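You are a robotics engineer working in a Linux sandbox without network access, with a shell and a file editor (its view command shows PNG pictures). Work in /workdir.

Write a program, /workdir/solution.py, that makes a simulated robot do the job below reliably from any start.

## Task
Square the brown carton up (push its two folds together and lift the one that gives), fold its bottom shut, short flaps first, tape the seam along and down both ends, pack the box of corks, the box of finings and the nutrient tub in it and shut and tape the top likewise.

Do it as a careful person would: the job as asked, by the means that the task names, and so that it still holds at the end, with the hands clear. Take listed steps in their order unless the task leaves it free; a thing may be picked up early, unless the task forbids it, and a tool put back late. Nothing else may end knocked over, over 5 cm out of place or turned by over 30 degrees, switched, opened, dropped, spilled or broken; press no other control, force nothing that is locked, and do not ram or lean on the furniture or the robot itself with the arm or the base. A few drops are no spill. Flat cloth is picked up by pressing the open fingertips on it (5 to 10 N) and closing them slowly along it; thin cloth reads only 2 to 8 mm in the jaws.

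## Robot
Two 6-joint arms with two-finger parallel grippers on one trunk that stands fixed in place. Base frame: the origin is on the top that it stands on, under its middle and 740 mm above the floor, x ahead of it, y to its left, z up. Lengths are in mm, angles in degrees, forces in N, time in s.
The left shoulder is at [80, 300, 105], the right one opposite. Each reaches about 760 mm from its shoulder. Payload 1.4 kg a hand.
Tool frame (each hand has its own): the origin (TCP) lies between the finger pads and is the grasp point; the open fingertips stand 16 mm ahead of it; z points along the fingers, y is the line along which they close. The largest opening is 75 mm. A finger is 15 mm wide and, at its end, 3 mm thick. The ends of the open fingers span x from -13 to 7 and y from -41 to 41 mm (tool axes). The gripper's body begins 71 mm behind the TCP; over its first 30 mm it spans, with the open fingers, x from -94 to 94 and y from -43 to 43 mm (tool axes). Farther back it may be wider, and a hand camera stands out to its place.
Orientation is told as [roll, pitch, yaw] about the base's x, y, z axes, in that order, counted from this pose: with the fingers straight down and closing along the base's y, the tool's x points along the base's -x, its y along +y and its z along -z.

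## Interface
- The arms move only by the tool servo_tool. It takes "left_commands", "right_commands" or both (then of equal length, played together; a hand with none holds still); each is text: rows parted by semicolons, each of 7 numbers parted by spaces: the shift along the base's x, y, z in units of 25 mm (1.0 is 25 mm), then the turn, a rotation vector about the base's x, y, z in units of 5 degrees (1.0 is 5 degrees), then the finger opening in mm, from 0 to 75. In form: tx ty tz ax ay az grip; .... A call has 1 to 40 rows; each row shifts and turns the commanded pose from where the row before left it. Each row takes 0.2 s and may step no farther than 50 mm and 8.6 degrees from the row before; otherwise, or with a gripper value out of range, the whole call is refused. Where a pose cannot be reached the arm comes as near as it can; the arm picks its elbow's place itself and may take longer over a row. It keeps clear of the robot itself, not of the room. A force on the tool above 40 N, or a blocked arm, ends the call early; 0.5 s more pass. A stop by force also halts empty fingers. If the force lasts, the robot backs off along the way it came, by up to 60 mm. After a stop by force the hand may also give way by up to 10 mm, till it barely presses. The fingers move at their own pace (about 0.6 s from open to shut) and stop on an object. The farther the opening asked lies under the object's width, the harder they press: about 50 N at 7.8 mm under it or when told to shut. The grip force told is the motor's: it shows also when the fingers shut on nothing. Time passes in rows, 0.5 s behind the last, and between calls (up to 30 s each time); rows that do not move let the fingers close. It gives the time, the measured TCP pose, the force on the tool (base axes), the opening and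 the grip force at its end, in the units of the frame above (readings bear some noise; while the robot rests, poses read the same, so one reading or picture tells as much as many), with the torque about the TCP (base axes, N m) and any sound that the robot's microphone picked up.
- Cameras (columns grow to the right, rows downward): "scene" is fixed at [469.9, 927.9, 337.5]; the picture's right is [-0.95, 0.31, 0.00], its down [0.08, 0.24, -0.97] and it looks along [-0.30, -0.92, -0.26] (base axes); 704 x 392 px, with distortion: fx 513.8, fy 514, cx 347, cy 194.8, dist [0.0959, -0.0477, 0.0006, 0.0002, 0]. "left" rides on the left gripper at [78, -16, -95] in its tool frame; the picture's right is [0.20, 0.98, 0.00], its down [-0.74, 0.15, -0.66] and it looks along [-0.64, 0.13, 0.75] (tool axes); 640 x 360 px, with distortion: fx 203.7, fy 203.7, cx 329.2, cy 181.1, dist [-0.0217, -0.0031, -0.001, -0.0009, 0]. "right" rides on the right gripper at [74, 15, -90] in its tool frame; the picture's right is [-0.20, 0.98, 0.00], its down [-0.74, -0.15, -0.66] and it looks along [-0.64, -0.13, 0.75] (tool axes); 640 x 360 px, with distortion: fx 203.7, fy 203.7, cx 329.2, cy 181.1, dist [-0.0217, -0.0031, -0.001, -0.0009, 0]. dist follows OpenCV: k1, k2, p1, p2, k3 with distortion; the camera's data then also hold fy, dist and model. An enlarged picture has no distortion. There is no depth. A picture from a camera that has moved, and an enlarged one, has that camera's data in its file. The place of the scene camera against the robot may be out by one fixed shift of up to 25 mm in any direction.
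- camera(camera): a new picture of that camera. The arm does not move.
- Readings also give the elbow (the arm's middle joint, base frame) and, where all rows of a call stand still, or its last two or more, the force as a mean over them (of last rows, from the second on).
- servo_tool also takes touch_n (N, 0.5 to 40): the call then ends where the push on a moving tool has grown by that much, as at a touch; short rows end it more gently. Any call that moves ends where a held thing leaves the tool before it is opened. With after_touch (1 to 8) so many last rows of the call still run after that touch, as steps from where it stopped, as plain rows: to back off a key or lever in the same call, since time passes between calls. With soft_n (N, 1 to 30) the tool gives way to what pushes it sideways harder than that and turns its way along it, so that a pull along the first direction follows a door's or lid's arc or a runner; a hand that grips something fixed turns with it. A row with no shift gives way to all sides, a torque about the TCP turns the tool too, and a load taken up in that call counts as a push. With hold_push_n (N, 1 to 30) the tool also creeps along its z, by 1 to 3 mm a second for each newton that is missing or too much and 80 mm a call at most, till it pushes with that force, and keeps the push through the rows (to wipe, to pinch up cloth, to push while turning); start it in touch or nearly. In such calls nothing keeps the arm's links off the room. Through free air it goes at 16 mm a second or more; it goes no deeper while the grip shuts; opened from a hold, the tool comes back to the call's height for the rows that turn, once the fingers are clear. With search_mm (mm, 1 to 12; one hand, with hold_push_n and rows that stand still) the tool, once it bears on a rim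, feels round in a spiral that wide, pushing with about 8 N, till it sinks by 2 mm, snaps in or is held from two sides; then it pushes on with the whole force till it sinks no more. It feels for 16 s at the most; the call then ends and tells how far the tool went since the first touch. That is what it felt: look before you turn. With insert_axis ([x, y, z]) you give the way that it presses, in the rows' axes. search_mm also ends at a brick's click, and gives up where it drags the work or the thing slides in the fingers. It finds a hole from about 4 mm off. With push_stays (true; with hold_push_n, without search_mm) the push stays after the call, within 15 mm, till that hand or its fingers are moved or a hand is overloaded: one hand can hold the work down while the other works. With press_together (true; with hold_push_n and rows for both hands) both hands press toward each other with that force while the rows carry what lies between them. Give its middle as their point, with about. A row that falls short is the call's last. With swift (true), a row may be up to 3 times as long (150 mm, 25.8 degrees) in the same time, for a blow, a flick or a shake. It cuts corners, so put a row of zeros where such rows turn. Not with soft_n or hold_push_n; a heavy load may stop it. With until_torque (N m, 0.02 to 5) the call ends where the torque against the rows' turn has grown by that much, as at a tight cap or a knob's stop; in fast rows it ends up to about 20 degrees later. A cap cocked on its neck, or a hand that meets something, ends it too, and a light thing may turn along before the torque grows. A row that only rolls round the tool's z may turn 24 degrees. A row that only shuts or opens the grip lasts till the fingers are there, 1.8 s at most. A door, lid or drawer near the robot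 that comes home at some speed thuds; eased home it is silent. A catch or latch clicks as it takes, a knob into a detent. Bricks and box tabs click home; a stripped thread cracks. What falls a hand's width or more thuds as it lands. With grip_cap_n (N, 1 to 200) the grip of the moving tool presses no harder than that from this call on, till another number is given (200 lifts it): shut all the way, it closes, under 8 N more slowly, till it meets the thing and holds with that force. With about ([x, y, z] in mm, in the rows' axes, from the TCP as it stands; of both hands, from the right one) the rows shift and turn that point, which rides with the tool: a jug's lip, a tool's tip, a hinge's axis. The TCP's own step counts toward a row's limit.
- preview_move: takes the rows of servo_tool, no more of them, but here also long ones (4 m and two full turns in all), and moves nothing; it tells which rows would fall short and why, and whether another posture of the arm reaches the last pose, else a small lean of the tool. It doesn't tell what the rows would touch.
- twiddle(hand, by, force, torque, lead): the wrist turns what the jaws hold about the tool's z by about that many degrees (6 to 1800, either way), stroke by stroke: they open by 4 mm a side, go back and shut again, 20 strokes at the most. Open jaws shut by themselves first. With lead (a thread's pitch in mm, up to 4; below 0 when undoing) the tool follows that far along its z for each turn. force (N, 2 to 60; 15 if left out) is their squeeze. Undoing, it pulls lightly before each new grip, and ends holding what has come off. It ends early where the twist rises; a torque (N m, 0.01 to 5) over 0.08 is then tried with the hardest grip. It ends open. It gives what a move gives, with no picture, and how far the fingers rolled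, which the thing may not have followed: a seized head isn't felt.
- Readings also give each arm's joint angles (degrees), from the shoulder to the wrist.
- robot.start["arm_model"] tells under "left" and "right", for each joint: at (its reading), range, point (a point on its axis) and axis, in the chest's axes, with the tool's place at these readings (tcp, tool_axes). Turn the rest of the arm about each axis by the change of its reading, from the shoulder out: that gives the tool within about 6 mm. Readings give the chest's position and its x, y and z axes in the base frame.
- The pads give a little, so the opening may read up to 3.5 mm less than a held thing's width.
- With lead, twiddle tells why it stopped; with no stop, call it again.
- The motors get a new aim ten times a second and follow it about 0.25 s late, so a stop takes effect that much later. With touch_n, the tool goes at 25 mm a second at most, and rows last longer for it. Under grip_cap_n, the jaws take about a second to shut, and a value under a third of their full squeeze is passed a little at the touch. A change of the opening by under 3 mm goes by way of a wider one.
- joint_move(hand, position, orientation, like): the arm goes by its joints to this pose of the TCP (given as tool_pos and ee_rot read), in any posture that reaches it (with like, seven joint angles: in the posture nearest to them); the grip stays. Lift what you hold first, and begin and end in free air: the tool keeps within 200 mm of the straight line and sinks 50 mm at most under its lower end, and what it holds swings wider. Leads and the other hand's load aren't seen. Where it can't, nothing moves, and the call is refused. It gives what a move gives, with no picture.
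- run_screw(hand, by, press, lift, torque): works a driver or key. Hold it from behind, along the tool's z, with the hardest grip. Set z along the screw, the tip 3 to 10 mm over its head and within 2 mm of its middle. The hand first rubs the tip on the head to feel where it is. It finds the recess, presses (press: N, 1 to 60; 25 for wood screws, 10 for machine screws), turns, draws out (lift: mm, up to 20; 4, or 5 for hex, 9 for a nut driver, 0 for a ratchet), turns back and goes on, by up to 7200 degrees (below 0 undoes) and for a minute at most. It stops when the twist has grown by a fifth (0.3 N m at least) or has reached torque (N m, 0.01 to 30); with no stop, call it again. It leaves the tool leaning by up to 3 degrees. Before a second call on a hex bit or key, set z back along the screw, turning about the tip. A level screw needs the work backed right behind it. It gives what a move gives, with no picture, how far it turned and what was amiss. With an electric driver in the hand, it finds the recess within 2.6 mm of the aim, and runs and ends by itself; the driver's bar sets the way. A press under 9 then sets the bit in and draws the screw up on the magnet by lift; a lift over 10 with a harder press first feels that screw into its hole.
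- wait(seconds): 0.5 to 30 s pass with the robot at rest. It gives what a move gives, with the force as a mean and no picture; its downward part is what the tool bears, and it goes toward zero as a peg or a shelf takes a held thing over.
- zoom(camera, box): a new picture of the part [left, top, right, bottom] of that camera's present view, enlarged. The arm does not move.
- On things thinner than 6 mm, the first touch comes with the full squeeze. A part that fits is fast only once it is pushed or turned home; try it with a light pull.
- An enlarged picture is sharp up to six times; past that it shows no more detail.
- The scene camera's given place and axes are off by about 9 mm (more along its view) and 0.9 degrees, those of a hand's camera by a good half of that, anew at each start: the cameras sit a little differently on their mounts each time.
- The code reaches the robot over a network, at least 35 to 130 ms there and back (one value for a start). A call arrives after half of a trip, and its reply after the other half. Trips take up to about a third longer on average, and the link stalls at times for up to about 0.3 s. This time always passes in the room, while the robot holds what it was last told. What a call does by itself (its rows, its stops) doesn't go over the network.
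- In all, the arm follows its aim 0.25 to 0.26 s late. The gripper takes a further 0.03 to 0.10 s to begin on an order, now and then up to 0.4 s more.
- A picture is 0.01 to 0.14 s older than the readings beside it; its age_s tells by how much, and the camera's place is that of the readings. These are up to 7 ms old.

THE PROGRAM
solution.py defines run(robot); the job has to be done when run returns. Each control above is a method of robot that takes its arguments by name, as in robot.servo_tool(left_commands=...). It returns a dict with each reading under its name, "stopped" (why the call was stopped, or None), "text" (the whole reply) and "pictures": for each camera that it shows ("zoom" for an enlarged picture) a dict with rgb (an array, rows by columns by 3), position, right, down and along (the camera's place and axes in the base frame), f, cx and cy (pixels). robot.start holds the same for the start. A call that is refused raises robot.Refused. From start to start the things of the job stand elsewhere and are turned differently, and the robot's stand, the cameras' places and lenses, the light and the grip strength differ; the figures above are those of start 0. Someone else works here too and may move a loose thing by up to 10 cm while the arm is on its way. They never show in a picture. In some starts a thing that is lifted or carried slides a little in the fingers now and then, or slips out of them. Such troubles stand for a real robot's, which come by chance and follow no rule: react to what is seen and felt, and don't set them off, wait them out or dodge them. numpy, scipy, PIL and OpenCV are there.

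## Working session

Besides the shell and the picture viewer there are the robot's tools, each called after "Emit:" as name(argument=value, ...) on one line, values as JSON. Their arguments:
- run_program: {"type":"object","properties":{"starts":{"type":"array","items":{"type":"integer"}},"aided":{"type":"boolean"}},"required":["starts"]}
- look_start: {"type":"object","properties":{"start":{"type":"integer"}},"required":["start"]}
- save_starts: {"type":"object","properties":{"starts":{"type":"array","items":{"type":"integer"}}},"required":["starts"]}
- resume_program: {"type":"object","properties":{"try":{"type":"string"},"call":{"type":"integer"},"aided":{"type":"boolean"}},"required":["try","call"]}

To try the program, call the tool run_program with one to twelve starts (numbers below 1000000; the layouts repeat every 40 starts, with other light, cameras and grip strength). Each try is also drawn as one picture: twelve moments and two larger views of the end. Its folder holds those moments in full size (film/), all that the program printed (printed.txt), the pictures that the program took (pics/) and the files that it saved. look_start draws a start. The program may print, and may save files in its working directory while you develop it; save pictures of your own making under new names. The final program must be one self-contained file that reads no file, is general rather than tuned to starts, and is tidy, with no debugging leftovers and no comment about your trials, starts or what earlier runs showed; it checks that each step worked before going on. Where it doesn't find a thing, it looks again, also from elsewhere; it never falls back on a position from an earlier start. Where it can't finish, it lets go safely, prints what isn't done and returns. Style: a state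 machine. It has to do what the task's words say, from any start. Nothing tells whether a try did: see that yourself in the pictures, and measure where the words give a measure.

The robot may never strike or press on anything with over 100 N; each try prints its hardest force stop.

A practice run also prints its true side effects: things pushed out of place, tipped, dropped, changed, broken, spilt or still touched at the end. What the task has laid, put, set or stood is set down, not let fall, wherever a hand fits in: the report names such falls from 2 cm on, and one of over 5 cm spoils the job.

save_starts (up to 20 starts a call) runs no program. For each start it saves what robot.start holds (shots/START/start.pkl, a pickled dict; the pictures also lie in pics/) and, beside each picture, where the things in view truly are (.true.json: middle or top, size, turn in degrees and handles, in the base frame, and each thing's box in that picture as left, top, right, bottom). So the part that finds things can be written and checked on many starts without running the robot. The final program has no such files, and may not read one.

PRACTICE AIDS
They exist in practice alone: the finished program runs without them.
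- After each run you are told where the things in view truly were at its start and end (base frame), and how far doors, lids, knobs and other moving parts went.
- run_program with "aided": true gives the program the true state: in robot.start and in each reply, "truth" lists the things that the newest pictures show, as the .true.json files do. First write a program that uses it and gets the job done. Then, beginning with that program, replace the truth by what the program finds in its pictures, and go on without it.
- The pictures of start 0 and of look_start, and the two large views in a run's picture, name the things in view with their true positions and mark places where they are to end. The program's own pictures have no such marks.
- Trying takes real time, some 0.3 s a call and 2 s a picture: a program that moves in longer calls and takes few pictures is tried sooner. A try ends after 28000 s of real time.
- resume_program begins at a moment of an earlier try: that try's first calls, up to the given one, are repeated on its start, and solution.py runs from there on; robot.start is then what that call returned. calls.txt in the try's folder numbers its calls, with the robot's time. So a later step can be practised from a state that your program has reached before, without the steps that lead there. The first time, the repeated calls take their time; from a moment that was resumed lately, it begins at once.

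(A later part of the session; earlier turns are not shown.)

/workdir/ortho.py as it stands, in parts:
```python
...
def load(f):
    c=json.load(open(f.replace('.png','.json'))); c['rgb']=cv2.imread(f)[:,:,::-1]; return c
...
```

```bash
cd /workdir && cat src/steps.py; cat mk.sh dry.py last.sh lib.py
```

```text
def truth_pose(b):
    """front wall frame: x to bottom flaps, y A->B, z inward"""
    T={n:b.T[n] for n in b.seen}; a=T['left wall']['now'] if 'left wall' in T else T['right wall']['now'] if 'right wall' in T else 180-b.T['back wall']['now']
    d=A(0,cs(a),sn(a)); n=A(0,sn(a),-cs(a)); o=A(0,0,2); M={'front':A(0,0,0),'left':o+A(0,-110,0)+75*d-2*n,'right':o+A(0,110,0)+75*d+2*n,'back':2*o+150*d}; X=[]; Y=[]
    for k,t in T.items():
        w=k.split()
        if k=='brown carton': X.append(M['front']); Y.append(t['centre'])
        elif k=='inside': X.append(A(44.5,0,77)); Y.append(t['top'])
        elif w[-1]=='wall': X.append(M[w[0]]); Y.append(t['centre'])
        elif w[-1]=='flap': X.append(M[w[0]]+A((47 if w[0] in('left','right') else 50.5)*(1 if w[1]=='bottom' else -1),0,0)); Y.append(t['pivot'])
    X=A(*X); Y=A(*Y); R=Rot.align_vectors(Y-Y.mean(0),X-X.mean(0))[0].as_matrix(); p=Y.mean(0)-R@X.mean(0)
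    return p,R,a,p+R@(o+75*d)
def lying(b): p,R,a,c=truth_pose(b); return A(*p[:2],12),np.degrees(np.arctan2(R[1,1],R[0,1]))
def park(b,only=None):
    for n,dst in (('nutrient tub',(400,-480)),('box of finings',(320,-480)),('box of corks',(230,-480))):
        if only and only not in n: continue
        t=b.T[n]; p=A(*t['centre']); R=Rz(-90 if 'tub' in n else t['yaw']%180-180)@DOWN; p[2]+=8
        b.go(right=[(p+A(0,0,90),R,75),(p,R)],step=35,rstep=8); b.grip('right',0,grip_cap_n=20)
        d=A(*dst,p[2]-12); b.go(right=[(p+A(0,0,90),R),(d+A(0,0,100),R),(d,R)],step=25); b.grip('right',75,grip_cap_n=200); b.rel('right',A(0,0,100))
def drag(b,C1,y1):
    C,y0=lying(b)
    at=lambda t,v: C+(C1-C)*t+Rz(y0+(y1-y0)*t-90)@A(*v)
    def both(t,z,n=0,f=0): return {h:tip(at(t,v)+A(0,0,z),tool(-25*SIDE[h],85),A(0,0,-n)+f*unit(at(t+.01,v)-at(t,v)),0) for h,v in (('left',(30,220,11)),('right',(0,-70,8)))}
    b.go(**both(0,50),step=40); b.go(**both(0,0),step=15); b.go(**both(0,0,6))
    w=[both(t,0,6,3) for t in (.1,.25,.5,.75,1)]+[both(1,0,6,3)]*2
    b.show('press'); b.go(**{h:[x[h] for x in w] for h in SIDE},step=14); b.show('dragged'); w=[both(1,0),both(1,15),both(1,70)]
    b.go(**{h:[x[h] for x in w] for h in SIDE},step=14); b.look(C1,600)
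def square(b):
    C,yaw=lying(b); Q=Rz(yaw-90); W=lambda *v: C+Q@A(*v)
    RR=tool(min(yaw,102),31,90); RL=lambda pt: tool(yaw-180,pt)
    b.go(left=tip(W(0,280,50),RL(60),None,60),right=tip(W(0,-130,60),RR),rstep=8)
    b.go(left=tip(W(0,280,3),RL(60)),right=tip(W(0,-125,-1),RR),step=15,hold=1); b.show('down')
    def arc(a,f,pt=58): return dict(right=tip(W(0,-116,0),RR,Q@A(0,f*.9,-3)),left=tip(W(0,121+150*cs(a)+2*sn(a),150*sn(a)-4-8*sn(a)),RL(pt),Q@A(0,-f,0)))
    for a,f in ((2,3),(2.5,10),(3,17),(4.5,23),(7,25),(12,24),(18,18),(28,11),(45,6)):
        b.go(**arc(a,f),step=6)
    b.show('lifted')
    for a,pt in ((65,50),(90,45),(115,45),(133,45)):
        b.go(**arc(a,3,pt),step=10)
    b.show('over'); b.look(W(0,0,60),600); b.wait(3)
    b.go(left=[arc(a,0,45)['left'] for a in (115,100,85,70)],right=[tip(W(0,-116,0),RR)]*3+[tip(W(0,-150,15),RR)],step=15); b.show('free')
    b.go(right=(A(400,-330,130),tool(30,70)),left=tip(W(0,150,50),RL(45)),step=35,rstep=8)
    K=W(330,114,0); b.go(left=[tip(K+Rz(a)@Q@A(-330,0,45),Rz(a)@RL(45)) for a in (0,5,10,16,10)],step=12); b.look(W(0,-60,60),600)
def stand(b,C1,psi):
    t=b.T['back wall']; yaw=lying(b)[1]; Q=Rz(yaw-90); p=A(*t['centre'])+Q@A(111,20,0); R=tool(yaw+90+56,0,-90)
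    b.boxes['carton']=(A(*t['centre'][:2],90),A(130,130,80),yaw-90); b.rel('left',Q@A(0,30,30))
    b.move('left',p+Q@A(50,0,0),R,40)
    b.go(left=(p,R),step=15); b.grip('left',0); b.show('grip','left'); b.look(p,600)
    Q1=Rz(psi+90)@Ry(-90); p1=C1+A(0,0,128)+Q1@A(111,20,77); w=[]
    for t in np.linspace(0,1,10):
        th=90*t; x=p+(p1-p)*t; x[2]=12+239*sn(th)+(p[2]-12)*cs(th)+8
        w.append((x,Rz(yaw-90+(psi+180-yaw)*t)@Ry(-th)@Q.T@R))
    b.load['left']=(.09,A(0,0,0))
    b.go(left=w[:6],step=15,rstep=5); b.show('mid','left'); b.look(p1-A(0,0,80),600)
    b.go(left=w[6:],step=15,rstep=5); b.show('up','left'); b.look(p1-A(0,0,80),600)
    b.load['left']=(0,A(0,0,0))
    b.go(left=(p1-A(0,0,2),None),step=5); b.show('set','left'); b.grip('left',50); b.rel('left',A(0,0,50)); b.look(p1-A(0,0,80),600)
def standing(b):
    p,R,a,c=truth_pose(b); psi=wrap(np.degrees(np.arctan2(R[1,1],R[0,1])),180); b.boxes['carton']=(c,A(114,79,128),psi); return c+A(0,0,50.5),psi
RO=A(183,37,-7); GUN=[(80,-23,-7,58),(150,15,-7,32),(183,37,-7,28),(-40,0,-7,20),(-95,0,-7,20)]
def fetch(b,c,yaw):
    G=Rz(yaw); p=c+G@A(-42,-17,-7); R=G@frame((0,0,-1),(1,0,0))
    b.move('left',p+A(0,0,80),R,60); b.go(left=(p,R),step=15,hold=1); b.grip('left',0); b.show('grip','left')
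    b.load['left']=(.4,A(50,0,0)); b.go(left=(p+A(0,0,100),R),step=15); b.point['left']=RO; b.held['left']=GUN
def roller(C,psi,x,z,ph,fx=0,fz=0,y=0):
    Q=Rz(psi); R=Q@Ry(-ph)@frame((0,-1,0),(0,0,-1)); return (C+Q@A(x,y,z)-R@RO,R,None,Q@A(fx,0,fz))
def lean(b,h,p,R,k=A(0,0,0)):
    """pose with tool point k at p, leaned toward the shoulder as far as reach demands"""
    d=A(*p)-A(60,300*SIDE[h],0); ax=unit((d[1],-d[0],0))
    for a in range(0,60,2):
        S=rv(a*ax)@R
        if b.joints_for(h,p-S@k,S)[1]>6: break
    return p-S@k,S
def pack(b,n,C,psi):
    t=b.T[n]; c=A(*t['centre']); H,wd,off={'nutrient tub':(64,50,0),'box of corks':(50,48,20),'box of finings':(55,36,12)}[n]
    R=Rz(-90 if 'tub' in n else t['yaw']%180-180)@DOWN; k=A(off,0,H/2-5); p=c-R@k
    b.move('right',p+A(0,0,70),R,70); b.go(right=(p,R),step=15,hold=1); b.grip('right',0,grip_cap_n=25); b.show('grip','right')
    b.go(right=(p+A(0,0,90),R)); b.held['right']=[(*k,50)]
    Q=Rz(psi); W=lambda x,y,z: A(*C[:2],0)+Q@A(x,y,z); D=Q@DOWN
    at=lambda x,y,z,tilt=0: lean(b,'right',W(x,y,z),Q@Rx(tilt)@DOWN)
    up=lean(b,'right',W(-35,0,189+H/2+35),D,k); b.move('right',*up); b.show('up','right')
    if 'tub' in n: w=[at(-50,-5,210),at(-55,0,160),at(-70,-5,125),at(-78,-12,92)]
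    elif 'corks' in n: w=[at(-15,-5,200,15),at(-12,15,165,18),at(-5,20,135,22),at(10,24,110,26),at(10,26,85,26),at(2,26,75,26)]
    else: w=[at(-15,-5,200),at(-12,0,150),at(12,-8,115),at(14,-12,80),at(2,-12,73)]
    b.go(right=w,step=15,rstep=4,hold=1); b.show('down','right'); b.look(W(0,0,120),450)
    b.grip('right',wd+(20 if 'corks' in n else 12),grip_cap_n=200); b.held['right']=None
    b.go(right=w[-2::-1]+[up],step=20,rstep=5); b.cam('right'); log(n,[(( A(*b.T[m]['centre'])-W(0,0,0))@Q,b.T[m]['yaw'],b.T[m]['tilt']) for m in b.seen if m==n]); b.show()
class Roller:
    def __init__(s,b,C,psi): s.b,s.C,s.psi=b,C,psi; s.bias=np.zeros(3)
    def where(s): p,R=s.b.pose('left'); return (p+R@RO-s.C)@Rz(s.psi)
    def to(s,x,z,ph,fx=0,fz=0,tol=8):
        free=A(abs(fx)<1.5,1,abs(fz)<1.5)
        for k in range(6):
            u=A(x,0,z)+s.bias; s.b.go(left=roller(s.C,s.psi,u[0],u[2],ph,fx,fz,u[1]),step=5); e=(A(x,0,z)-s.where())*free; s.bias=np.clip(s.bias+.6*e,-25,25)
            log((x,z,ph,fx,fz),s.where().round(),'b',s.bias.round(),s.b.r['left_wrist_force'],[l[7:] for l in s.b.r['text'].split('\n') if 'heard' in l])
            if np.abs(e).max()<tol: return s.where()
        raise Trouble('roller stuck')
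#!/bin/bash
# mk.sh START [RUNNUMBER CALL] < experiment : builds solution.py with cached calibration (CAL) and saved Bot state (at b.look/b.mark)
{ cat src/base.py src/calib.py src/bot.py src/steps.py; python3 -c "
import json,pickle
print('CAL=',json.load(open('cal.json')).get('$1'))
print('STATE=',pickle.load(open('runs/$2_start$1/state.pkl','rb'))[int('$3')] if '$2' else None)"; cat; } > solution.py; python3 -m py_compile solution.py
python3 dry.py $1
import os,pickle,sys
src=open('/workdir/solution.py').read(); os.makedirs('/tmp/dry',exist_ok=True); os.chdir('/tmp/dry'); open('log.txt','w'); G={}; exec(src,G)
class Fake:
    Refused=Exception
    def __init__(s):
        s.start=pickle.load(open('/workdir/shots/%s/start.pkl'%sys.argv[1],'rb'))
        if G['STATE']: S=pickle.loads(G['STATE']); s.start.update(S['r'],truth=[S['T'][n] for n in S['seen']])
        else:
            import json; s.start['truth']=sum((json.load(open('/workdir/shots/%s/pics/000_%s.true.json'%(sys.argv[1],c)))['things'] for c in ('left','right','scene')),[])
        s.start.update(text='',stopped=None)
    def __getattr__(s,n): return lambda **k: s.start
G['run'](Fake()); print('dry:',''.join(l for l in open('log.txt') if '!' in l) or 'ok')
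#!/bin/bash
# last.sh cols scale : montage of last run's own pictures
D=$(ls -d runs/* | tail -1); echo $D
python3 mont.py pics/a.png ${1:-3} ${2:-0.7} $(ls $D/pics/*.png | grep -v /000_)
STATE=None
for f in ('base','calib','bot','steps'): exec(open('/workdir/src/%s.py'%f).read())
def m(h,p,R,tag='',g=0):
    q,mg=ik(h,A(*p),R); X,r=spheres(h,q,g or 0); z=(X[0,:,2]-r)[r>15]; print(tag,h[0],A(*p).round(),q.round(),'m%d'%mg,'low %d'%z.min())
```

```bash
cd /workdir && ls runs; for r in 023 025 028 029 030; do echo "#### $r"; sed -n '/^def main/,$p' runs/${r}_start11/solution.py; done
```

```text
002_start1
004_start2
005_start2
006_start6
007_start28
008_start11
009_start11
009_start2
009_start3
010_start2
011_start2
011_start3
012_start2
013_start2
014_start11
015_start11
016_start11
017_start11
018_start11
019_start11
020_start11
021_start11
022_start11
023_start11
024_start11
025_start11
026_start11
027_start11
028_start11
029_start11
030_start11
031_start11
032_start11
033_start11
034_start11
035_start11
036_start11
037_start11
038_start11
039_start11
040_start11
041_start11
042_start11
043_start11
044_start11
045_start11
046_start11
047_start11
048_start11
049_start11
050_start11
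051_start11
#### 023
def main(b):
    drag(b,A(335,-35,12),105); square(b); stand(b,A(320,30,12),5)
#### 025
def main(b):
    C,psi=standing(b); Q=Rz(psi); W=lambda *v: C+Q@A(*v); log(C,psi)
    b.go(left=(b.cmd['left'][0]+A(-25,0,45),Q@Ry(-15)@Q.T@b.cmd['left'][1])); b.move('left',A(330,280,200),tool(-30,50),0)
    R=lambda pt: tool(psi+15,pt)
    b.move('right',*tip(W(-145,0,80),R(40))[:2],0); b.mark()
    for x,z,pt in ((-118,64,40),(-100,52,45),(-80,30,55),(-70,0,65),(-70,-25,70),(-70,-45,72),(-75,-58,72)):
        b.go(right=tip(W(x,0,z),R(pt)),step=8,hold=1); b.show('near','right')
    b.look(C,500); b.wait(3)
    b.go(right=[tip(W(-75,0,0),R(65)),tip(W(-100,0,60),R(45)),tip(W(-150,0,90),R(40))],step=15); b.look(C,500); b.wait(10); b.show('later','right'); b.mark()
#### 028
def main(b):
    C,psi=A(325,-8,189),-75
    P=lambda C,psi,*v: C+Rz(psi)@A(*v)
    def both(x,z,pt): return dict(left=tip(P(C,psi,-x,0,z),tool(psi+10,pt)),right=tip(P(C,psi,x,0,z),tool(psi+180-25,pt)))
    def run(*v,**k):
        w=[both(*x) for x in v]; b.go(**{h:[x[h] for x in w] for h in SIDE},**k); log(b.r['time'],b.angles())
    run((140,62,40),(118,60,40),(100,56,42),(80,45,45),(65,20,48),(62,-5,50),(66,-28,55),step=10,hold=1)
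    for t in (0,3,10,30,30):
        if t: run((66,-28,55),step=15); b.wait(t); log('dwell',t,b.angles())
        run((75,20,48),(100,60,42),step=15,hold=3)
    for t in (3,30):
        run((66,-28,55),(82,-48,60),step=15); b.wait(t); b.show('dwell')
        run((66,-20,55),(90,50,42),step=15,hold=3)
    run((66,-28,55),(82,-48,62),(100,-50,66),step=15); b.wait(3); b.show('dwell'); b.look(C,400)
    run((66,-20,55),(90,50,42),step=15,hold=3); b.wait(30); b.look(C,400)
#### 029
def main(b):
    C,psi=standing(b)
    P=lambda C,psi,*v: C+Rz(psi)@A(*v)
    b.go(right=(A(330,-230,270),tool(55,35),60),left=(P(C,psi,-50,77,110),tool(psi,22),50))
    b.go(left=(P(C,psi,-20,77,60),tool(psi,30)),step=12,hold=1); b.grip('left',0); b.show('pinch','left')
    C1,p1=A(335,50,188.9),10
    b.go(left=[(P(C+(C1-C)*t,psi+(p1-psi)*t,-20,77,62),tool(psi+(p1-psi)*t,30)) for t in np.linspace(0,1,9)],step=12,rstep=4,hold=1); b.show('turned','left')
    b.grip('left',40); b.go(left=(P(C1,p1,-40,77,105),tool(p1,18)))
    b.go(left=(P(C1,p1,0,150,100),tool(p1-60,20),0)); b.look(C1,500)
    C,psi=standing(b)
    if abs(psi-p1)>40: C,psi=C1,p1
    log(C,psi); Q=Rz(psi)
    def both(y,z,f=0): return dict(left=tip(P(C,psi,30,y+12,z),tool(psi-60,18),A(0,0,-f)),right=tip(P(C,psi,60,-y-21,z),tool(psi+45,35),A(0,0,-f)))
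    b.go(**both(100,60))
    for y,z in ((78,60),(60,56),(45,45),(33,25),(30,6)):
        b.go(**both(y,z),step=8,hold=1); b.show('')
    b.go(**both(30,6,4)); b.show('press'); b.look(C,500); b.wait(2)
    RR=tool(psi+45,35)
    b.go(right=[tip(P(C,psi,60,-51,20),RR),tip(P(C,psi,65,0,24),RR),tip(P(C,psi,65,0,8),RR),tip(P(C,psi,65,0,6),RR,A(0,0,-7))],step=8,hold=1); b.show('hold'); b.look(C,500)
    b.go(left=[tip(P(C,psi,30,46,20),tool(psi-60,18)),tip(P(C,psi,20,130,40),tool(psi-70,22))],step=12); b.show('alone'); b.look(C,500)
#### 030
def main(b):
    P=lambda C,psi,*v: C+Rz(psi)@A(*v)
    C,psi=A(335,48,189.2),10.4; Q=Rz(psi); RR=tool(psi+45,33); RL=tool(psi-55,20)
    def both(a,f,out=0,r=64):
        y=75-r*sn(a)+4*cs(a)+out; z=r*cs(a)+8*sn(a)
        return dict(left=tip(P(C,psi,30,y+3,z),RL,Q@A(0,-cs(a),-sn(a))*f),right=tip(P(C,psi,55,-y-26,z),RR,Q@A(0,cs(a),-sn(a))*f))
    b.go(**both(0,0,25)); b.point['right']=A(0,31,12)
    for a in (0,10,20,30,40,50,60,75,88):
        b.go(**both(a,min(1+a*.3,4+.03*a)),step=8,hold=1); b.show('%d'%a)
    b.go(**both(90,9)); b.show('press'); b.look(C,500); b.wait(2)
    b.go(left=tip(P(C,psi,15,45,8),RL,A(0,0,-9)),step=8,hold=1); b.show('back')
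    b.point['right']=A(0,0,12)
    b.go(right=[tip(P(C,psi,60,-45,18),RR),tip(P(C,psi,65,0,22),RR,A(0,0,-2)),tip(P(C,psi,65,0,8),RR,A(0,0,-4)),tip(P(C,psi,65,0,8),RR,A(0,0,-14))],step=8,hold=1); b.show('hold'); b.look(C,500)
    b.go(left=[tip(P(C,psi,15,48,20),RL),tip(P(C,psi,10,130,40),RL)],step=12); b.show('alone'); b.look(C,500)
```

```bash
cd /workdir && for r in 031 038 039 040 043 049 050 051; do echo "#### $r"; sed -n '/^def main/,$p' runs/${r}_start11/solution.py; done
```

```text
#### 031
def main(b):
    C,psi=A(334,52,192),10.3; g=lambda *v: roller(C,psi,*v); b.boxes['carton']=(C-A(0,0,90),A(114,79,90),psi)
    t=b.T['red tape gun']; log(t); fetch(b,A(*t['centre']),t['yaw'])
    b.move('left',*g(-150,40,-20)[:2]); b.go(left=g(-145,-42,-20),step=12,hold=1); b.show('pre','left'); b.look(C,450)
    for v in ((-126,-42,-20,0,0),(-126,-42,-20,5,0),(-126,-28,-20,5,2),(-126,-14,-20,5,2),(-126,0,-20,5,2)):
        b.go(left=g(*v),step=6,hold=2); b.show('wall','left')
    b.look(C,450)
    for v in ((-122,9,-22,5,-3),(-112,12,-25,3,-5),(-90,12,-25,3,-5),(-75,12,-25,3,-5)):
        b.go(left=g(*v),step=6,hold=2); b.show('top','left')
    b.look(C,450); log(b.seen)
#### 038
def main(b):
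    C,psi=A(334,52,192),10.3; g=lambda *v: roller(C,psi,*v); Q=Rz(psi); W=lambda *v: C+Q@A(*v)
    def do(*v):
        b.go(left=g(*v),step=4,hold=0); p,R=b.pose('left'); log(v,((p+R@RO-C)@Rz(psi)).round(),b.r['left_wrist_force'],'RIP'*('heard' in b.r['text']),b.angles()[:30])
    for v in ((106,5,-45,0,-7),(115,4,-48,0,-3),(124,0,-50,0,-1),(129,-14,-50,0,0),(125,-15,-50,-3,0),(123,-15,-50,-6,0),(123,-30,-50,-6,0),(123,-45,-50,-6,0),(123,-60,-50,-6,0)): do(*v)
    b.look(W(110,0,-20),300)
    for v in ((123,-60,-40,-6,0),(123,-60,-30,-6,0),(125,-60,-20,-6,0)): do(*v)
    b.look(W(110,0,-20),300)
    for v in ((125,-60,-20,0,0),(150,-70,-20,0,0),(180,-70,-20,0,0)): do(*v)
    b.look(W(110,0,-20),300)
#### 039
def main(b):
    C,psi=A(327,50,192),12; Q=Rz(psi); W=lambda *v: C+Q@A(*v)
    b.go(left=roller(C,psi,180,40,-20)); R1=tool(psi+80,25)
    b.go(right=[tip(W(30,-58,3),R1),tip(W(30,-58,25),R1),tip(W(10,-150,30),R1)],step=12)
    G=Rz(-176); p=A(329,363,41)+G@A(-42,-17,-7); R=G@frame((0,0,-1),(1,0,0))
    b.move('left',p+A(0,0,80),R); b.point['left']=A(0,0,12); b.go(left=(p,R),step=10,hold=1); b.show('gun','left'); b.load['left']=(0,A(0,0,0)); b.held['left']=None
    b.go(left=(p,R)); b.grip('left',60); b.go(left=(p+A(0,0,90),R)); b.boxes['gun']=(A(329,363,41),A(154,63,29),-176)
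    def both(c,psi,roll,out,f,hd=0,pt=0,lp=30):
        Q=Rz(psi); return dict(left=tip(c+Q@A(0,79+out+7*sn(lp),0),tool(-75,lp),Q@A(0,-f,0),0),right=tip(c+Q@A(0,-79-out-26*sn(pt),0),tool(psi+90+hd,pt,roll),Q@A(0,f,0),50))
    def run(w,**k): b.go(**{h:[x[h] for x in w] for h in SIDE},**k); b.show()
    c=W(0,0,-58); w=both(c,psi,-90,25,0,-17,6)
    b.move('right',*w['right'][:3]); b.move('left',*w['left'][:3]); b.look(c,600)
    run([both(c,psi,-90,0,0,-17,6),both(c,psi,-90,0,7,-17,6)],step=8,hold=1)
    c1=A(335,40,205)
    run([both(c+A(0,0,20),psi,-90,0,7,-17,4),both(c1,-8,-90,0,7)],step=10,rstep=4,hold=1)
    run([both(c1,-8,r,0,7) for r in (-60,-30,0)],rstep=6); b.look(c,600)
    run([both(c1,-8,r,0,7) for r in (30,60,90)],rstep=6,hold=1)
    c2=A(335,40,70)
    run([both(c2,-8,90,0,7,0,24,35)],step=10,hold=1); b.look(c,600)
    run([both(c2,-8,90,0,0,0,24,35),both(c2+A(0,0,20),-8,90,30,0,0,24,35)],step=10); b.look(c,600)
#### 040
def main(b):
    def both(c,psi,roll,out,f,hd=0,pt=0,lp=30):
        Q=Rz(psi); return dict(left=tip(c+Q@A(0,79+out+7*sn(lp),0),tool(-75,lp),Q@A(0,-f,0),0),right=tip(c+Q@A(0,-79-out-26*sn(pt),0),tool(psi+90+hd,pt,roll),Q@A(0,f,0),50))
    def run(w,**k): b.go(**{h:[x[h] for x in w] for h in SIDE},**k); b.show()
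    c1=A(335,40,205)
    run([both(c1,-8,r,0,7) for r in (30,60,90)],rstep=6,hold=1)
    c2=A(330,40,70)
    run([both(c2+A(0,0,50),2,90,0,7,0,20,35),both(c2,10,90,0,7,0,26,35)],step=10,hold=1)
    run([both(c2,10,90,0,0,0,26,35),both(c2+A(0,0,20),10,90,30,0,-10,26,35)],step=10); b.look(c2,600)
    b.move('left',A(300,260,200),tool(-40,60))
    C,psi=standing(b); log(C,psi); b.boxes['carton']=(A(*C[:2],100),A(114,79,90),psi)
    for n,c,y in (('box of corks',(222,-473,25),-88),('box of finings',(308,-479,27.5),104),('nutrient tub',(394,-480,32),0)): log(b.T[n]['centre'],b.T[n]['yaw'])
    for n in ('nutrient tub','box of corks','box of finings'): pack(b,n,C,psi)
    b.look(C,500)
#### 043
def main(b):
    C,psi=A(316.5,43,114.8),10.8; Q=Rz(psi); W=lambda *v: C+Q@A(*v)
    def far(a,f,out=0,r=55,pt=68): 
        n=A(cs(a),0,sn(a)); return (*lean(b,'left',W(*(A(110-r*sn(a),10,r*cs(a))+(10+out)*n)),tool(psi-12,pt),A(0,0,15)),0,-f*Q@n)
    def near(a,f,out=0,r=42):
        n=A(-cs(a),0,sn(a)); return tip(W(*(A(-110+r*sn(a),-22,r*cs(a))+(8+out)*n)),tool(psi+25,30),-f*Q@n,0)
    b.move('right',*near(0,0,20)[:3])
    b.move('left',*far(0,0,12,100)[:3]); b.go(left=far(0,0,22),step=12)
    for a in (0,10,20,35,50,65,80,95,110):
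        f=min(1+.2*a,4); b.go(left=far(a,f),right=near(a,f*1.2),step=8,hold=1); b.show(str(a))
    b.point['right']=A(7,0,-20); b.go(right=(None,None,0,A(0,0,-15))); b.show('anchor')
    for a in (125,140,153): b.go(left=far(a,4),step=8,hold=1); b.show(str(a),'left')
    b.look(C,450); b.wait(4)
    b.go(left=[far(125,2),far(95,0),far(90,0,30),far(90,0,90)],step=15); b.show('out','left')
    b.look(C,450)
#### 049
def main(b):
    C,psi=A(315,43.5,114.8),11.8; Q=Rz(psi); W=lambda *v: C+Q@A(*v)
    RR=tool(psi+45,33); RL=tool(psi-60,22)
    def arc(a,f,out=0,r=64):
        y=75-r*sn(a)+4*cs(a)+out; z=r*cs(a)+8*sn(a)
        return dict(left=tip(W(-25,y+3,z),RL,Q@A(0,-cs(a),-sn(a))*f,0),right=tip(W(55,-y-26,z),RR,Q@A(0,cs(a),-sn(a))*f,60))
    AA=(0,10,20,30,40,50,60,75,88)
    b.move('left',*arc(0,0,25)['left'][:3])
    b.go(left=[arc(a,min(1+a*.3,4+.05*a),0,64-a*.15)['left'] for a in AA]+[arc(90,10,0,50)['left']],step=4,hold=1); b.show('left','left'); b.look(C,450)
    R0=b.cmd['right'][1]
    b.go(right=[(None,None),tip(W(-80,-22,25),R0),tip(W(-135,-40,40),R0)],step=12); b.show('off'); b.point['right']=A(0,31,12)
    b.move('right',*arc(0,0,25)['right'][:3]); b.look(C,450)
    b.go(right=[arc(a,min(1+a*.3,4+.03*a))['right'] for a in AA]+[arc(90,9)['right']],step=4,hold=1); b.show('press'); b.look(C,500); b.wait(4)
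    b.point['right']=A(0,0,12)
    RS=tool(psi+62,35); b.go(right=[tip(W(60,-45,18),RR),tip(W(64,0,22),RS,A(0,0,-2),75),tip(W(64,0,8),RS,A(0,0,-4)),tip(W(64,0,8),RS,A(0,0,-12))],step=8,hold=1); b.show('hold')
    b.go(left=[(None,None),tip(W(-25,40,25),RL),tip(W(-25,130,50),RL)],step=12); b.show('alone'); b.look(C,500)
    C=C+A(0,0,3); g=lambda *v: roller(C,psi,*v); b.boxes['carton']=(C-A(0,0,90),A(114,79,90),psi); b.boxes.pop('gun')
    fetch(b,A(333,366,41),-177); b.load['left']=(.37,A(50,0,0))
    def do(*v):
        b.go(left=[g(*x) for x in v],step=4); p,R=b.pose('left'); log(v[-1],((p+R@RO-C)@Rz(psi)).round(),b.r['left_wrist_force'],[l for l in b.r['text'].split('\n') if 'heard' in l],b.angles())
    b.move('left',*g(-150,40,-20)[:2]); b.go(left=g(-140,-55,-20),step=12,hold=1); b.show('pre','left'); b.look(C,450)
    do((-124,-55,-20),(-119,-55,-20,3),(-119,-55,-20,5),(-119,-55,-20,6),(-119,-45,-20,6),(-119,-30,-20,5),(-119,-20,-20,3.5),(-119,-12,-20,1.5),(-119,-3,-20,1),(-116,3,-20,.7,-.5),(-110,6,-20,.3,-1),(-102,6,-20,0,-2),(-95,6,-20,0,-4),(-85,6,-20,0,-7),(-70,6,-20,0,-8),(-62,6,-15,0,-3))
    b.look(C,450)
    R0=tool(psi+55,25); R1=tool(psi+80,25); b.go(right=[tip(W(65,0,3),R0),tip(W(70,-10,25),R0)],step=8,hold=2); b.show('lift','right')
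    b.go(right=[tip(W(50,-55,25),R1),tip(W(30,-58,2),R1),tip(W(30,-58,0),R1,A(0,0,-14))],step=10,hold=2); b.show('side','right')
    do((-40,6,-20,0,-8),(0,6,-20,0,-8),(95,6,-39,0,-8)); b.look(C,450)
    do((106,5,-45,0,-7),(115,4,-48,0,-3),(124,0,-50,0,-1),(129,-14,-50,0,0),(125,-15,-50,-3,0),(123,-15,-50,-6,0),(123,-60,-50,-6,0)); b.look(C,450)
    do((123,-60,-38,-6,0)); b.look(C,450)
    do((125,-60,-38,0,0),(160,-50,-38,0,0),(170,20,-30)); b.look(C,450)

#### 050
def main(b):
    C,psi=A(315,43.5,114.8),11.8; Q=Rz(psi); W=lambda *v: C+Q@A(*v)
    RR=tool(psi+45,33); RL=tool(psi-60,22)
    def arc(a,f,out=0,r=64):
        y=75-r*sn(a)+4*cs(a)+out; z=r*cs(a)+8*sn(a)
        return dict(left=tip(W(-25,y+3,z),RL,Q@A(0,-cs(a),-sn(a))*f,0),right=tip(W(-3,-y-26,z),RR,Q@A(0,cs(a),-sn(a))*f,60))
    AA=(0,10,20,30,40,50,60,75,88)
    b.move('right',*arc(0,0,25)['right'][:3]); b.look(C,450)
    b.go(left=[(None,None,0,Q@A(0,-.8*cs(a)*min(1+a*.3,4+.03*a),-8)) for a in AA],right=[arc(a,min(1+a*.3,4+.03*a))['right'] for a in AA]+[arc(90,9)['right']],step=4,hold=1); b.show('press'); b.look(C,500); b.wait(4)
    b.point['right']=A(0,0,12)
    RS=tool(psi+62,35); b.go(right=[tip(W(60,-45,18),RR),tip(W(64,0,22),RS,A(0,0,-2),75),tip(W(64,0,8),RS,A(0,0,-4)),tip(W(64,0,8),RS,A(0,0,-12))],step=8,hold=1); b.show('hold')
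    b.go(left=[(None,None),tip(W(-25,40,25),RL),tip(W(-25,130,50),RL)],step=12); b.show('alone'); b.look(C,500)
    C=C+A(0,0,3); g=lambda *v: roller(C,psi,*v); b.boxes['carton']=(C-A(0,0,90),A(114,79,90),psi); b.boxes.pop('gun')
    fetch(b,A(333,366,41),-177); b.load['left']=(.37,A(50,0,0))
    def do(*v):
        b.go(left=[g(*x) for x in v],step=4); p,R=b.pose('left'); log(v[-1],((p+R@RO-C)@Rz(psi)).round(),b.r['left_wrist_force'],[l for l in b.r['text'].split('\n') if 'heard' in l],b.angles())
    b.move('left',*g(-150,40,-20)[:2]); b.go(left=g(-140,-55,-20),step=12,hold=1); b.show('pre','left'); b.look(C,450)
    do((-124,-55,-20),(-119,-55,-20,3),(-119,-55,-20,5),(-119,-55,-20,6),(-119,-45,-20,6),(-119,-30,-20,5),(-119,-20,-20,3.5),(-119,-12,-20,1.5),(-119,-3,-20,1),(-116,3,-20,.7,-.5),(-110,6,-20,.3,-1),(-102,6,-20,0,-2),(-95,6,-20,0,-4),(-85,6,-20,0,-7),(-70,6,-20,0,-8),(-62,6,-15,0,-3))
    b.look(C,450)
    R0=tool(psi+55,25); R1=tool(psi+80,25); b.go(right=[tip(W(65,0,3),R0),tip(W(70,-10,25),R0)],step=8,hold=2); b.show('lift','right')
    b.go(right=[tip(W(50,-55,25),R1),tip(W(30,-58,2),R1),tip(W(30,-58,0),R1,A(0,0,-14))],step=10,hold=2); b.show('side','right')
    do((-40,6,-20,0,-8),(0,6,-20,0,-8),(95,6,-39,0,-8)); b.look(C,450)
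    do((106,5,-45,0,-7),(115,4,-48,0,-3),(124,0,-50,0,-1),(129,-14,-50,0,0),(125,-15,-50,-3,0),(123,-15,-50,-6,0),(123,-60,-50,-6,0)); b.look(C,450)
    do((123,-60,-38,-6,0)); b.look(C,450)
    do((125,-60,-38,0,0),(160,-50,-38,0,0),(170,20,-30)); b.look(C,450)


#### 051
def main(b):
    C,psi=A(312.5,59.7,118),13; Q=Rz(psi); W=lambda *v: C+Q@A(*v); r=Roller(b,C,psi)
    r.to(-140,-58,-20,tol=3); r.to(-124,-58,-20); r.to(-119,-58,-20,3); r.to(-119,-58,-20,6)
    for z in (-48,-38,-28,-18): r.to(-119,z,-20,6)
    x=round(r.to(-119,-14,-20,2)[0]); r.to(x,-5,-20,1.5); r.to(x+1,8,-20,tol=4); r.to(x+10,12,-20,tol=5); r.to(-102,12,-20,tol=4); b.look(W(-100,0,0),250)
    r.to(-100,6,-20,0,-3); r.to(-97,6,-20,0,-7); r.to(-85,6,-20,0,-8); r.to(-72,6,-20,0,-8); r.to(-68,6,-15,0,-4); b.look(W(-100,0,0),250)
    R0=tool(psi+62,28); R1=tool(psi+80,28); b.go(right=[tip(W(64,0,3),R0),tip(W(70,-10,25),R0)],step=8,hold=2); b.show('lift','right')
    b.go(right=[tip(W(50,-55,25),R1,None,60),tip(W(30,-58,2),R1),tip(W(30,-58,0),R1,A(0,0,-14))],step=10,hold=2); b.show('side','right')
    for x in range(-55,100,25): r.to(x,6,-20-max(x,0)*.2,0,-8,tol=12)
    b.look(C,450); r.to(105,5,-45,0,-7,tol=4); r.to(110,5,-48,0,-2); r.to(124,6,-50,tol=5); r.to(133,-4,-50,tol=5); r.to(131,-17,-50,tol=4); r.to(125,-17,-50,-3); r.to(123,-18,-50,-6)
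    for z in (-32,-46,-60): r.to(123,z,-50,-6)
    b.look(C,450); r.to(123,-60,-38,-6); r.to(128,-60,-38,tol=20); r.to(160,-50,-38,tol=20); r.to(170,30,-30,tol=20); b.look(C,450)
```

```bash
cd /workdir && cat tr.py ortho.py mont.py; sed -n '/^def run/,$p' runs/009_start11/solution.py | head -40; cat shots/11/pics/000_scene.true.json | python3 -c "import json,sys; d=json.load(sys.stdin); print({k:v for k,v in d.items() if k!='things'}); [print(t) for t in d['things']]"
```

```text
import json,glob,sys
def things(s):
    d={}
    for f in glob.glob(f'shots/{s}/pics/*.true.json'):
        for t in json.load(open(f))['things']:
            d[t['name']]=t
    return d
if __name__=='__main__':
  for s in range(40):
    d=things(s)
    print(s,end=' ')
    for n,t in sorted(d.items()):
        if 'moves' in t: continue
        print('|',n.replace('brown ','').replace('box of ','')[:9],[int(x) for x in t.get('centre',t.get('top'))],[int(x) for x in t['size']],int(t['yaw']),t.get('tilt'),end=' ')
    print()
import numpy as np, json, cv2
def load(f):
    c=json.load(open(f.replace('.png','.json'))); c['rgb']=cv2.imread(f)[:,:,::-1]; return c
def proj(c,P):
    P=np.asarray(P,float)-c['position']; x=P@np.array(c['right']);y=P@np.array(c['down']);z=P@np.array(c['along']); x=x/z;y=y/z
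    if 'dist' in c:
        k1,k2,p1,p2,k3=c['dist']; r=x*x+y*y; s=1+k1*r+k2*r*r+k3*r**3
        x,y=x*s+2*p1*x*y+p2*(r+2*x*x),y*s+p1*(r+2*y*y)+2*p2*x*y
    return np.stack([c['f']*x+c['cx'],c.get('fy',c['f'])*y+c['cy']],-1)
def ortho(c,o,yaw,ext,res,grid=20):
    u=np.arange(ext[0],ext[1],res);v=np.arange(ext[3],ext[2],-res);U,V=np.meshgrid(u,v);a=np.radians(yaw)
    P=np.stack([o[0]+U*np.cos(a)-V*np.sin(a),o[1]+U*np.sin(a)+V*np.cos(a),0*U+o[2]],-1)
    m=proj(c,P).astype(np.float32); im=cv2.remap(np.ascontiguousarray(c['rgb']),m[...,0],m[...,1],cv2.INTER_CUBIC)
    if grid:
        g=im.copy()
        for x in range(int(np.ceil(ext[0]/grid))*grid,int(ext[1]),grid):
            i=int((x-ext[0])/res); cv2.line(g,(i,0),(i,9999),(0,255,255)); cv2.putText(im,str(x),(i,10),0,.35,(255,255,255))
        for y in range(int(np.ceil(ext[2]/grid))*grid,int(ext[3]),grid):
            i=int((ext[3]-y)/res); cv2.line(g,(0,i),(9999,i),(0,255,255)); cv2.putText(im,str(y),(0,i),0,.35,(255,255,255))
        im=(im*.75+g*.25).astype(np.uint8)
    return im
def save(f,im): cv2.imwrite(f,im[:,:,::-1] if im.ndim==3 else im)
import sys
from PIL import Image
# usage: mont.py out cols scale files...
out,cols,sc=sys.argv[1],int(sys.argv[2]),float(sys.argv[3]); fs=sys.argv[4:]
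ims=[Image.open(f).convert('RGB') for f in fs]
ims=[i.resize((int(i.width*sc),int(i.height*sc)),Image.LANCZOS) for i in ims]
w=max(i.width for i in ims);h=max(i.height for i in ims)
W=Image.new('RGB',(w*cols,h*((len(ims)+cols-1)//cols)))
for k,i in enumerate(ims): W.paste(i,((k%cols)*w,(k//cols)*h))
W.save(out)
def run(robot):
    b=Bot(robot); out=[]; rng=np.random.default_rng(1)
    for h in SIDE:
        k=SIDE[h]; Qs=[]
        while len(Qs)<30:
            q=rng.uniform(A(-70,-35,-60,-30,-70,-112),A(70,60,60,85,70,112)); p,R=fk(h,q)
            if not(170<p[2]<420 and 170<p[0]<520 and -30<k*p[1]<520): continue
            c=p+R@A(78,-16*k,-95); a=R@A(-.64,.13*k,.75)
            if c[2]<150 or c[0]<130 or a[2]>-.45 or (p+R@A(-90,0,-40))[2]<150: continue
            g=c-a*c[2]/a[2]
            if not(150<g[0]<520 and -250<g[1]<500): continue
            Qs.append(q)
        cur=joints(b.r,h); home=b.pose(h)
        while Qs:
            i=int(np.argmin([np.abs((q-cur)*A(2,2,2,1,1,.7)).sum() for q in Qs])); cur=Qs.pop(i)
            try: b.jm(h,*fk(h,cur))
            except robot.Refused as e: log('refused',e); continue
            b.upd(robot.wait(seconds=.5))
            out.append((h,joints(b.r,h),b.pose(h),cur,b.cam(h)))
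        b.jm(h,*fk(h,A(40*k,0,0,60,0,0)))
    pickle.dump((out,b.T,b.cam('scene')),open('cal.pkl','wb'))
{'time_s': 0.0}
{'name': 'brown carton', 'centre': [348.0, -25.0, 14.0], 'size': [220.0, 101.0, 4.0], 'yaw': 89.0, 'tilt': 0, 'foot_top_z': [12.0, 16.0]}
{'name': 'box of corks', 'centre': [232.0, -215.0, 37.0], 'size': [92.0, 48.0, 50.0], 'yaw': -86.0, 'tilt': 0, 'foot_top_z': [12.0, 62.0], 'box': [304, 193, 330, 216]}
{'name': 'brown carton inside', 'top': [392.0, -26.0, 91.0], 'size': [208.0, 138.0], 'yaw': 89.0}
{'name': 'box of finings', 'centre': [322.0, -229.0, 40.0], 'size': [75.0, 36.0, 55.0], 'yaw': 103.0, 'tilt': 0, 'foot_top_z': [12.0, 67.0], 'box': [282, 196, 305, 219]}
{'name': 'nutrient tub', 'centre': [421.0, -181.0, 44.0], 'size': [50.0, 50.0, 64.0], 'yaw': -148.0, 'tilt': 0, 'foot_top_z': [12.0, 76.0], 'box': [267, 205, 283, 229]}
{'name': 'red tape gun', 'centre': [329.0, 363.0, 41.0], 'size': [307.0, 125.0, 58.0], 'yaw': -176.0, 'tilt': 0, 'foot_top_z': [12.0, 70.0], 'handles': [[421.0, 387.0, 41.0]], 'box': [369, 250, 465, 303]}
{'name': 'brown carton right bottom flap', 'centre': [435.0, 159.0, 16.0], 'handles': [[464.0, 134.0, 16.0]], 'moves': 'turns', 'axis': [-0.01, -1.0, -0.03], 'pivot': [397.0, 159.0, 16.0], 'now': -0.0, 'shut_open': [90.0, 0.0], 'box': [305, 258, 357, 278]}
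{'name': 'brown carton right wall', 'centre': [350.0, 160.0, 16.0], 'moves': 'turns', 'axis': [1.0, -0.01, 0.0], 'pivot': [349.0, 85.0, 16.0], 'now': 2.0, 'shut_open': [90.0, 0.0], 'box': [357, 260, 385, 270]}
{'name': 'brown carton back wall', 'centre': [350.0, 125.0, 23.0], 'moves': 'turns', 'axis': [1.0, -0.01, 0.0], 'pivot': [351.0, 235.0, 21.0], 'now': 178.0, 'shut_open': [90.0, 0.0], 'box': [312, 233, 386, 270]}
{'name': 'brown carton back bottom flap', 'centre': [438.0, 124.0, 23.0], 'handles': [[469.0, 159.0, 23.0]], 'moves': 'turns', 'axis': [0.01, 1.0, 0.0], 'pivot': [400.0, 124.0, 23.0], 'now': 0.0, 'shut_open': [90.0, 0.0], 'box': [292, 241, 355, 277]}
{'name': 'brown carton back top flap', 'centre': [261.0, 126.0, 23.0], 'handles': [[231.0, 126.0, 23.0]], 'moves': 'turns', 'axis': [-0.01, -1.0, 0.0], 'pivot': [299.0, 125.0, 23.0], 'now': 0.0, 'shut_open': [90.0, 0.0], 'box': [341, 231, 405, 258]}
{'name': 'brown carton left bottom flap', 'centre': [432.0, -61.0, 20.0], 'handles': [[462.0, -38.0, 21.0]], 'moves': 'turns', 'axis': [0.01, 1.0, 0.03], 'pivot': [394.0, -61.0, 20.0], 'now': 0.0, 'shut_open': [90.0, 0.0], 'box': [269, 227, 313, 247]}
{'name': 'brown carton left wall', 'centre': [347.0, -60.0, 20.0], 'moves': 'turns', 'axis': [1.0, -0.01, 0.0], 'pivot': [348.0, 15.0, 21.0], 'now': 2.0, 'shut_open': [90.0, 0.0], 'box': [289, 220, 339, 241]}
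{'name': 'packing board', 'centre': [329.0, 50.0, 6.0], 'size': [860.0, 330.0, 12.0], 'yaw': 89.0, 'tilt': 0, 'foot_top_z': [0.0, 12.0], 'box': [230, 196, 487, 331]}
{'name': 'brown carton left top flap', 'centre': [262.0, -59.0, 20.0], 'handles': [[232.0, -59.0, 20.0]], 'moves': 'turns', 'axis': [-0.01, -1.0, -0.03], 'pivot': [300.0, -60.0, 20.0], 'now': 0.0, 'shut_open': [90.0, 0.0], 'box': [315, 216, 349, 233]}
{'name': 'brown carton front bottom flap', 'centre': [436.0, -26.0, 14.0], 'handles': [[466.0, -62.0, 14.0]], 'moves': 'turns', 'axis': [-0.01, -1.0, 0.0], 'pivot': [398.0, -26.0, 14.0], 'now': 0.0, 'shut_open': [90.0, 0.0], 'box': [267, 233, 305, 259]}
```

```bash
cd /workdir && python3 mont.py pics/a.png 3 0.8 $(for s in 0 7 11 35; do echo shots/$s/pics/000_left.png shots/$s/pics/000_right.png shots/$s/pics/000_scene.png; done); python3 tr.py | sed 's/| carton in[^|]*//' | sed 's/\[220, 101, 4\]//; s/\[92, 48, 50\]//; s/\[75, 36, 55\]//; s/\[50, 50, 64\]//; s/\[307, 125, 58\]//; s/\[860, 330, 12\]//' | tr -d ','
```

```text
0 | corks [290 -106 37]  -18 0 | finings [509 -98 18]  102 90 | carton [325 113 14]  107 0 | nutrient  [186 -96 44]  87 0 | packing b [306 205 6]  88 0 | red tape  [314 518 41]  -177 0 
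1 | corks [273 -126 37]  155 0 | finings [447 -68 40]  170 0 | carton [297 96 14]  96 0 | nutrient  [385 -186 44]  -158 0 | packing b [303 201 6]  90 0 | red tape  [300 514 41]  -175 0 
2 | corks [189 -103 37]  -40 0 | finings [342 -148 40]  -92 0 | nutrient  [310 -45 44]  88 0 | packing b [336 248 6]  89 0 | red tape  [335 561 41]  -176 0 
3 | corks [243 -228 37]  163 0 | finings [372 -369 40]  73 0 | carton [282 -45 14]  93 0 | nutrient  [288 -348 44]  116 0 | packing b [328 0 6]  91 0 | red tape  [321 313 41]  -174 0 
4 | corks [195 -210 37]  -132 0 | finings [321 -211 40]  -127 0 | carton [351 89 14]  88 0 | nutrient  [272 -82 44]  13 0 | packing b [334 165 6]  88 0 | red tape  [344 478 41]  -177 0 
5 | finings [345 -98 40]  -74 0 | carton [342 143 14]  89 0 | nutrient  [465 -60 44]  5 0 | packing b [323 219 6]  89 0 | red tape  [324 531 41]  -176 0 
6 | corks [189 -83 37]  -74 0 | finings [452 32 40]  44 0 | nutrient  [403 -114 44]  -30 0 | packing b [330 205 6]  88 0 | red tape  [336 518 41]  -177 0 
7 | corks [289 -248 37]  57 0 | carton [361 81 14]  163 0 | nutrient  [290 -102 44]  178 0 | packing b [331 140 6]  87 0 | red tape  [342 453 41]  -178 0 
8 | corks [221 -16 37]  28 0 | finings [82 -17 18]  -84 90 | carton [331 157 14]  87 0 | nutrient  [219 -147 44]  99 0 | packing b [315 233 6]  87 0 | red tape  [331 545 41]  -178 0 
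9 | corks [510 -173 31]  88 19 | carton [370 43 14]  85 0 | nutrient  [391 -195 44]  150 0 | packing b [330 182 6]  89 0 | red tape  [332 495 41]  -176 0 
10 | corks [264 -85 37]  166 0 | finings [129 -108 36]  47 13 | carton [315 70 14]  82 0 | nutrient  [350 -195 44]  -117 0 | packing b [321 135 6]  89 0 | red tape  [325 448 41]  -176 0 
11 | corks [232 -215 37]  -86 0 | finings [322 -229 40]  103 0 | carton [348 -25 14]  89 0 | nutrient  [421 -181 44]  -148 0 | packing b [329 50 6]  89 0 | red tape  [329 363 41]  -176 0 
12 | corks [228 -151 37]  61 0 | finings [461 -101 40]  75 0 | carton [355 131 14]  92 0 | nutrient  [460 -21 44]  -88 0 | packing b [333 205 6]  92 0 | red tape  [320 518 41]  -173 0 
13 | corks [253 -170 37]  36 0 | finings [369 -122 40]  -115 0 | carton [299 114 14]  103 0 | nutrient  [204 -75 44]  177 0 | packing b [339 206 6]  90 0 | red tape  [333 519 41]  -175 0 
14 | corks [239 -222 37]  116 0 | finings [517 -118 28]  90 0 | nutrient  [343 -174 44]  -165 0 | packing b [323 162 6]  91 0 | red tape  [312 475 41]  -174 0 
15 | corks [177 -31 37]  95 0 | finings [291 -190 40]  -125 0 | carton [354 86 14]  89 0 | nutrient  [183 -118 44]  -93 0 | packing b [335 161 6]  89 0 | red tape  [334 474 41]  -176 0 
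16 | corks [188 -179 37]  -32 0 | finings [315 -173 40]  98 0 | nutrient  [478 -104 44]  -39 0 | packing b [337 151 6]  88 0 | red tape  [346 463 41]  -177 0 
17 | corks [179 -60 37]  -19 0 | finings [210 -172 40]  -86 0 | carton [334 120 14]  89 0 | nutrient  [401 -148 44]  -68 0 | packing b [315 196 6]  89 0 | red tape  [319 508 41]  -176 0 
18 | corks [177 -52 37]  1 0 | finings [459 -10 40]  175 0 | carton [350 131 14]  92 0 | nutrient  [486 -93 44]  147 0 | packing b [327 205 6]  92 0 | red tape  [310 517 41]  -173 0 
19 | corks [380 -130 37]  83 0 | finings [147 -72 35]  -132 11 | nutrient  [352 27 44]  7 0 | packing b [331 267 6]  91 0 | red tape  [319 580 41]  -174 0 
20 | corks [219 -157 37]  -14 0 | finings [367 -122 40]  -139 0 | carton [358 138 14]  90 0 | nutrient  [476 -125 44]  -170 0 | packing b [338 213 6]  90 0 | red tape  [333 526 41]  -175 0 
21 | corks [191 -104 37]  -84 0 | finings [382 -165 40]  77 0 | carton [313 109 14]  96 0 | nutrient  [457 -58 44]  -86 0 | packing b [339 186 6]  89 0 | red tape  [339 499 41]  -176 0 
22 | corks [242 -93 37]  157 0 | finings [323 -16 40]  -13 0 | nutrient  [384 -88 44]  -88 0 | packing b [333 249 6]  88 0 
23 | corks [439 -79 37]  73 0 | finings [230 -95 40]  -54 0 | carton [336 109 14]  87 0 | nutrient  [267 -194 44]  -168 0 | packing b [339 203 6]  88 0 | red tape  [346 516 41]  -177 0 
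24 | corks [162 -140 37]  -103 0 | finings [446 -161 40]  107 0 | carton [356 102 14]  96 0 | nutrient  [372 -136 44]  10 0 | packing b [311 189 6]  89 0 | red tape  [313 502 41]  -176 0 
25 | corks [167 -142 36]  149 13 | finings [318 -142 40]  77 0 | carton [326 65 14]  102 0 | nutrient  [399 -149 44]  153 0 | packing b [333 170 6]  91 0 | red tape  [322 483 41]  -174 0 
26 | corks [175 -180 37]  -135 0 | finings [93 -55 18]  -99 90 | carton [348 120 14]  88 0 | nutrient  [320 -69 44]  122 0 | packing b [331 196 6]  88 0 | red tape  [340 508 41]  -177 0 
27 | corks [175 -182 37]  -99 0 | finings [264 -317 40]  128 0 | carton [304 -32 14]  74 0 | nutrient  [433 -301 44]  147 0 | packing b [329 35 6]  89 0 | red tape  [330 347 41]  -176 0 
28 | corks [137 -61 33]  -103 15 | finings [253 -18 40]  164 0 | carton [345 141 14]  89 0 | nutrient  [450 -23 44]  -5 0 | packing b [327 216 6]  89 0 
29 | corks [117 -53 30]  -99 15 | finings [386 -103 40]  46 0 | carton [336 192 14]  90 0 | nutrient  [173 105 44]  -7 0 | packing b [315 266 6]  90 0 | red tape  [310 579 41]  -175 0 
30 | corks [180 -114 37]  -135 0 | finings [370 -57 40]  170 0 | carton [356 163 14]  91 0 | nutrient  [438 -131 44]  -148 0 | packing b [334 237 6]  91 0 | red tape  [324 550 41]  -174 0 
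31 | corks [212 -121 37]  110 0 | finings [307 -154 40]  18 0 | carton [326 77 14]  90 0 | nutrient  [459 -146 44]  126 0 | packing b [326 215 6]  90 0 | red tape  [325 527 41]  -175 0 
32 | corks [220 -69 37]  -166 0 | finings [271 -209 40]  -100 0 | carton [348 84 14]  91 0 | nutrient  [456 -94 44]  101 0 | packing b [327 159 6]  91 0 | red tape  [319 471 41]  -174 0 
33 | corks [213 -135 37]  -168 0 | finings [330 -266 40]  91 0 | carton [339 55 14]  90 0 | nutrient  [433 -224 44]  -13 0 | packing b [320 130 6]  90 0 | red tape  [319 443 41]  -175 0 
34 | corks [225 -70 37]  -8 0 | finings [288 -183 40]  44 0 | carton [358 85 14]  90 0 | nutrient  [448 -125 44]  -95 0 | packing b [295 195 6]  89 0 | red tape  [298 508 41]  -176 0 
35 | corks [225 -147 37]  73 0 | finings [372 -139 40]  95 0 | nutrient  [98 11 24]  -92 89 | packing b [338 243 6]  88 0 
36 | corks [170 -238 37]  160 0 | finings [406 -373 40]  -115 0 | carton [394 -49 14]  87 0 | nutrient  [222 -404 44]  -22 0 | red tape  [341 300 41]  -178 0 
37 | corks [372 -169 37]  -176 0 | finings [350 -272 40]  170 0 | carton [341 -15 14]  91 0 | nutrient  [441 -267 44]  15 0 | packing b [319 59 6]  91 0 | red tape  [310 372 41]  -174 0 
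38 | corks [353 -77 37]  176 0 | finings [125 -111 18]  97 90 | nutrient  [475 -180 44]  -153 0 | packing b [333 193 6]  91 0 | red tape  [321 506 41]  -174 0 
39 | corks [169 -11 37]  -35 0 | finings [300 -116 40]  -164 0 | carton [321 147 14]  88 0 | nutrient  [516 -104 24]  88 90 | packing b [305 222 6]  88 0 | red tape  [314 535 41]  -177 0 
```

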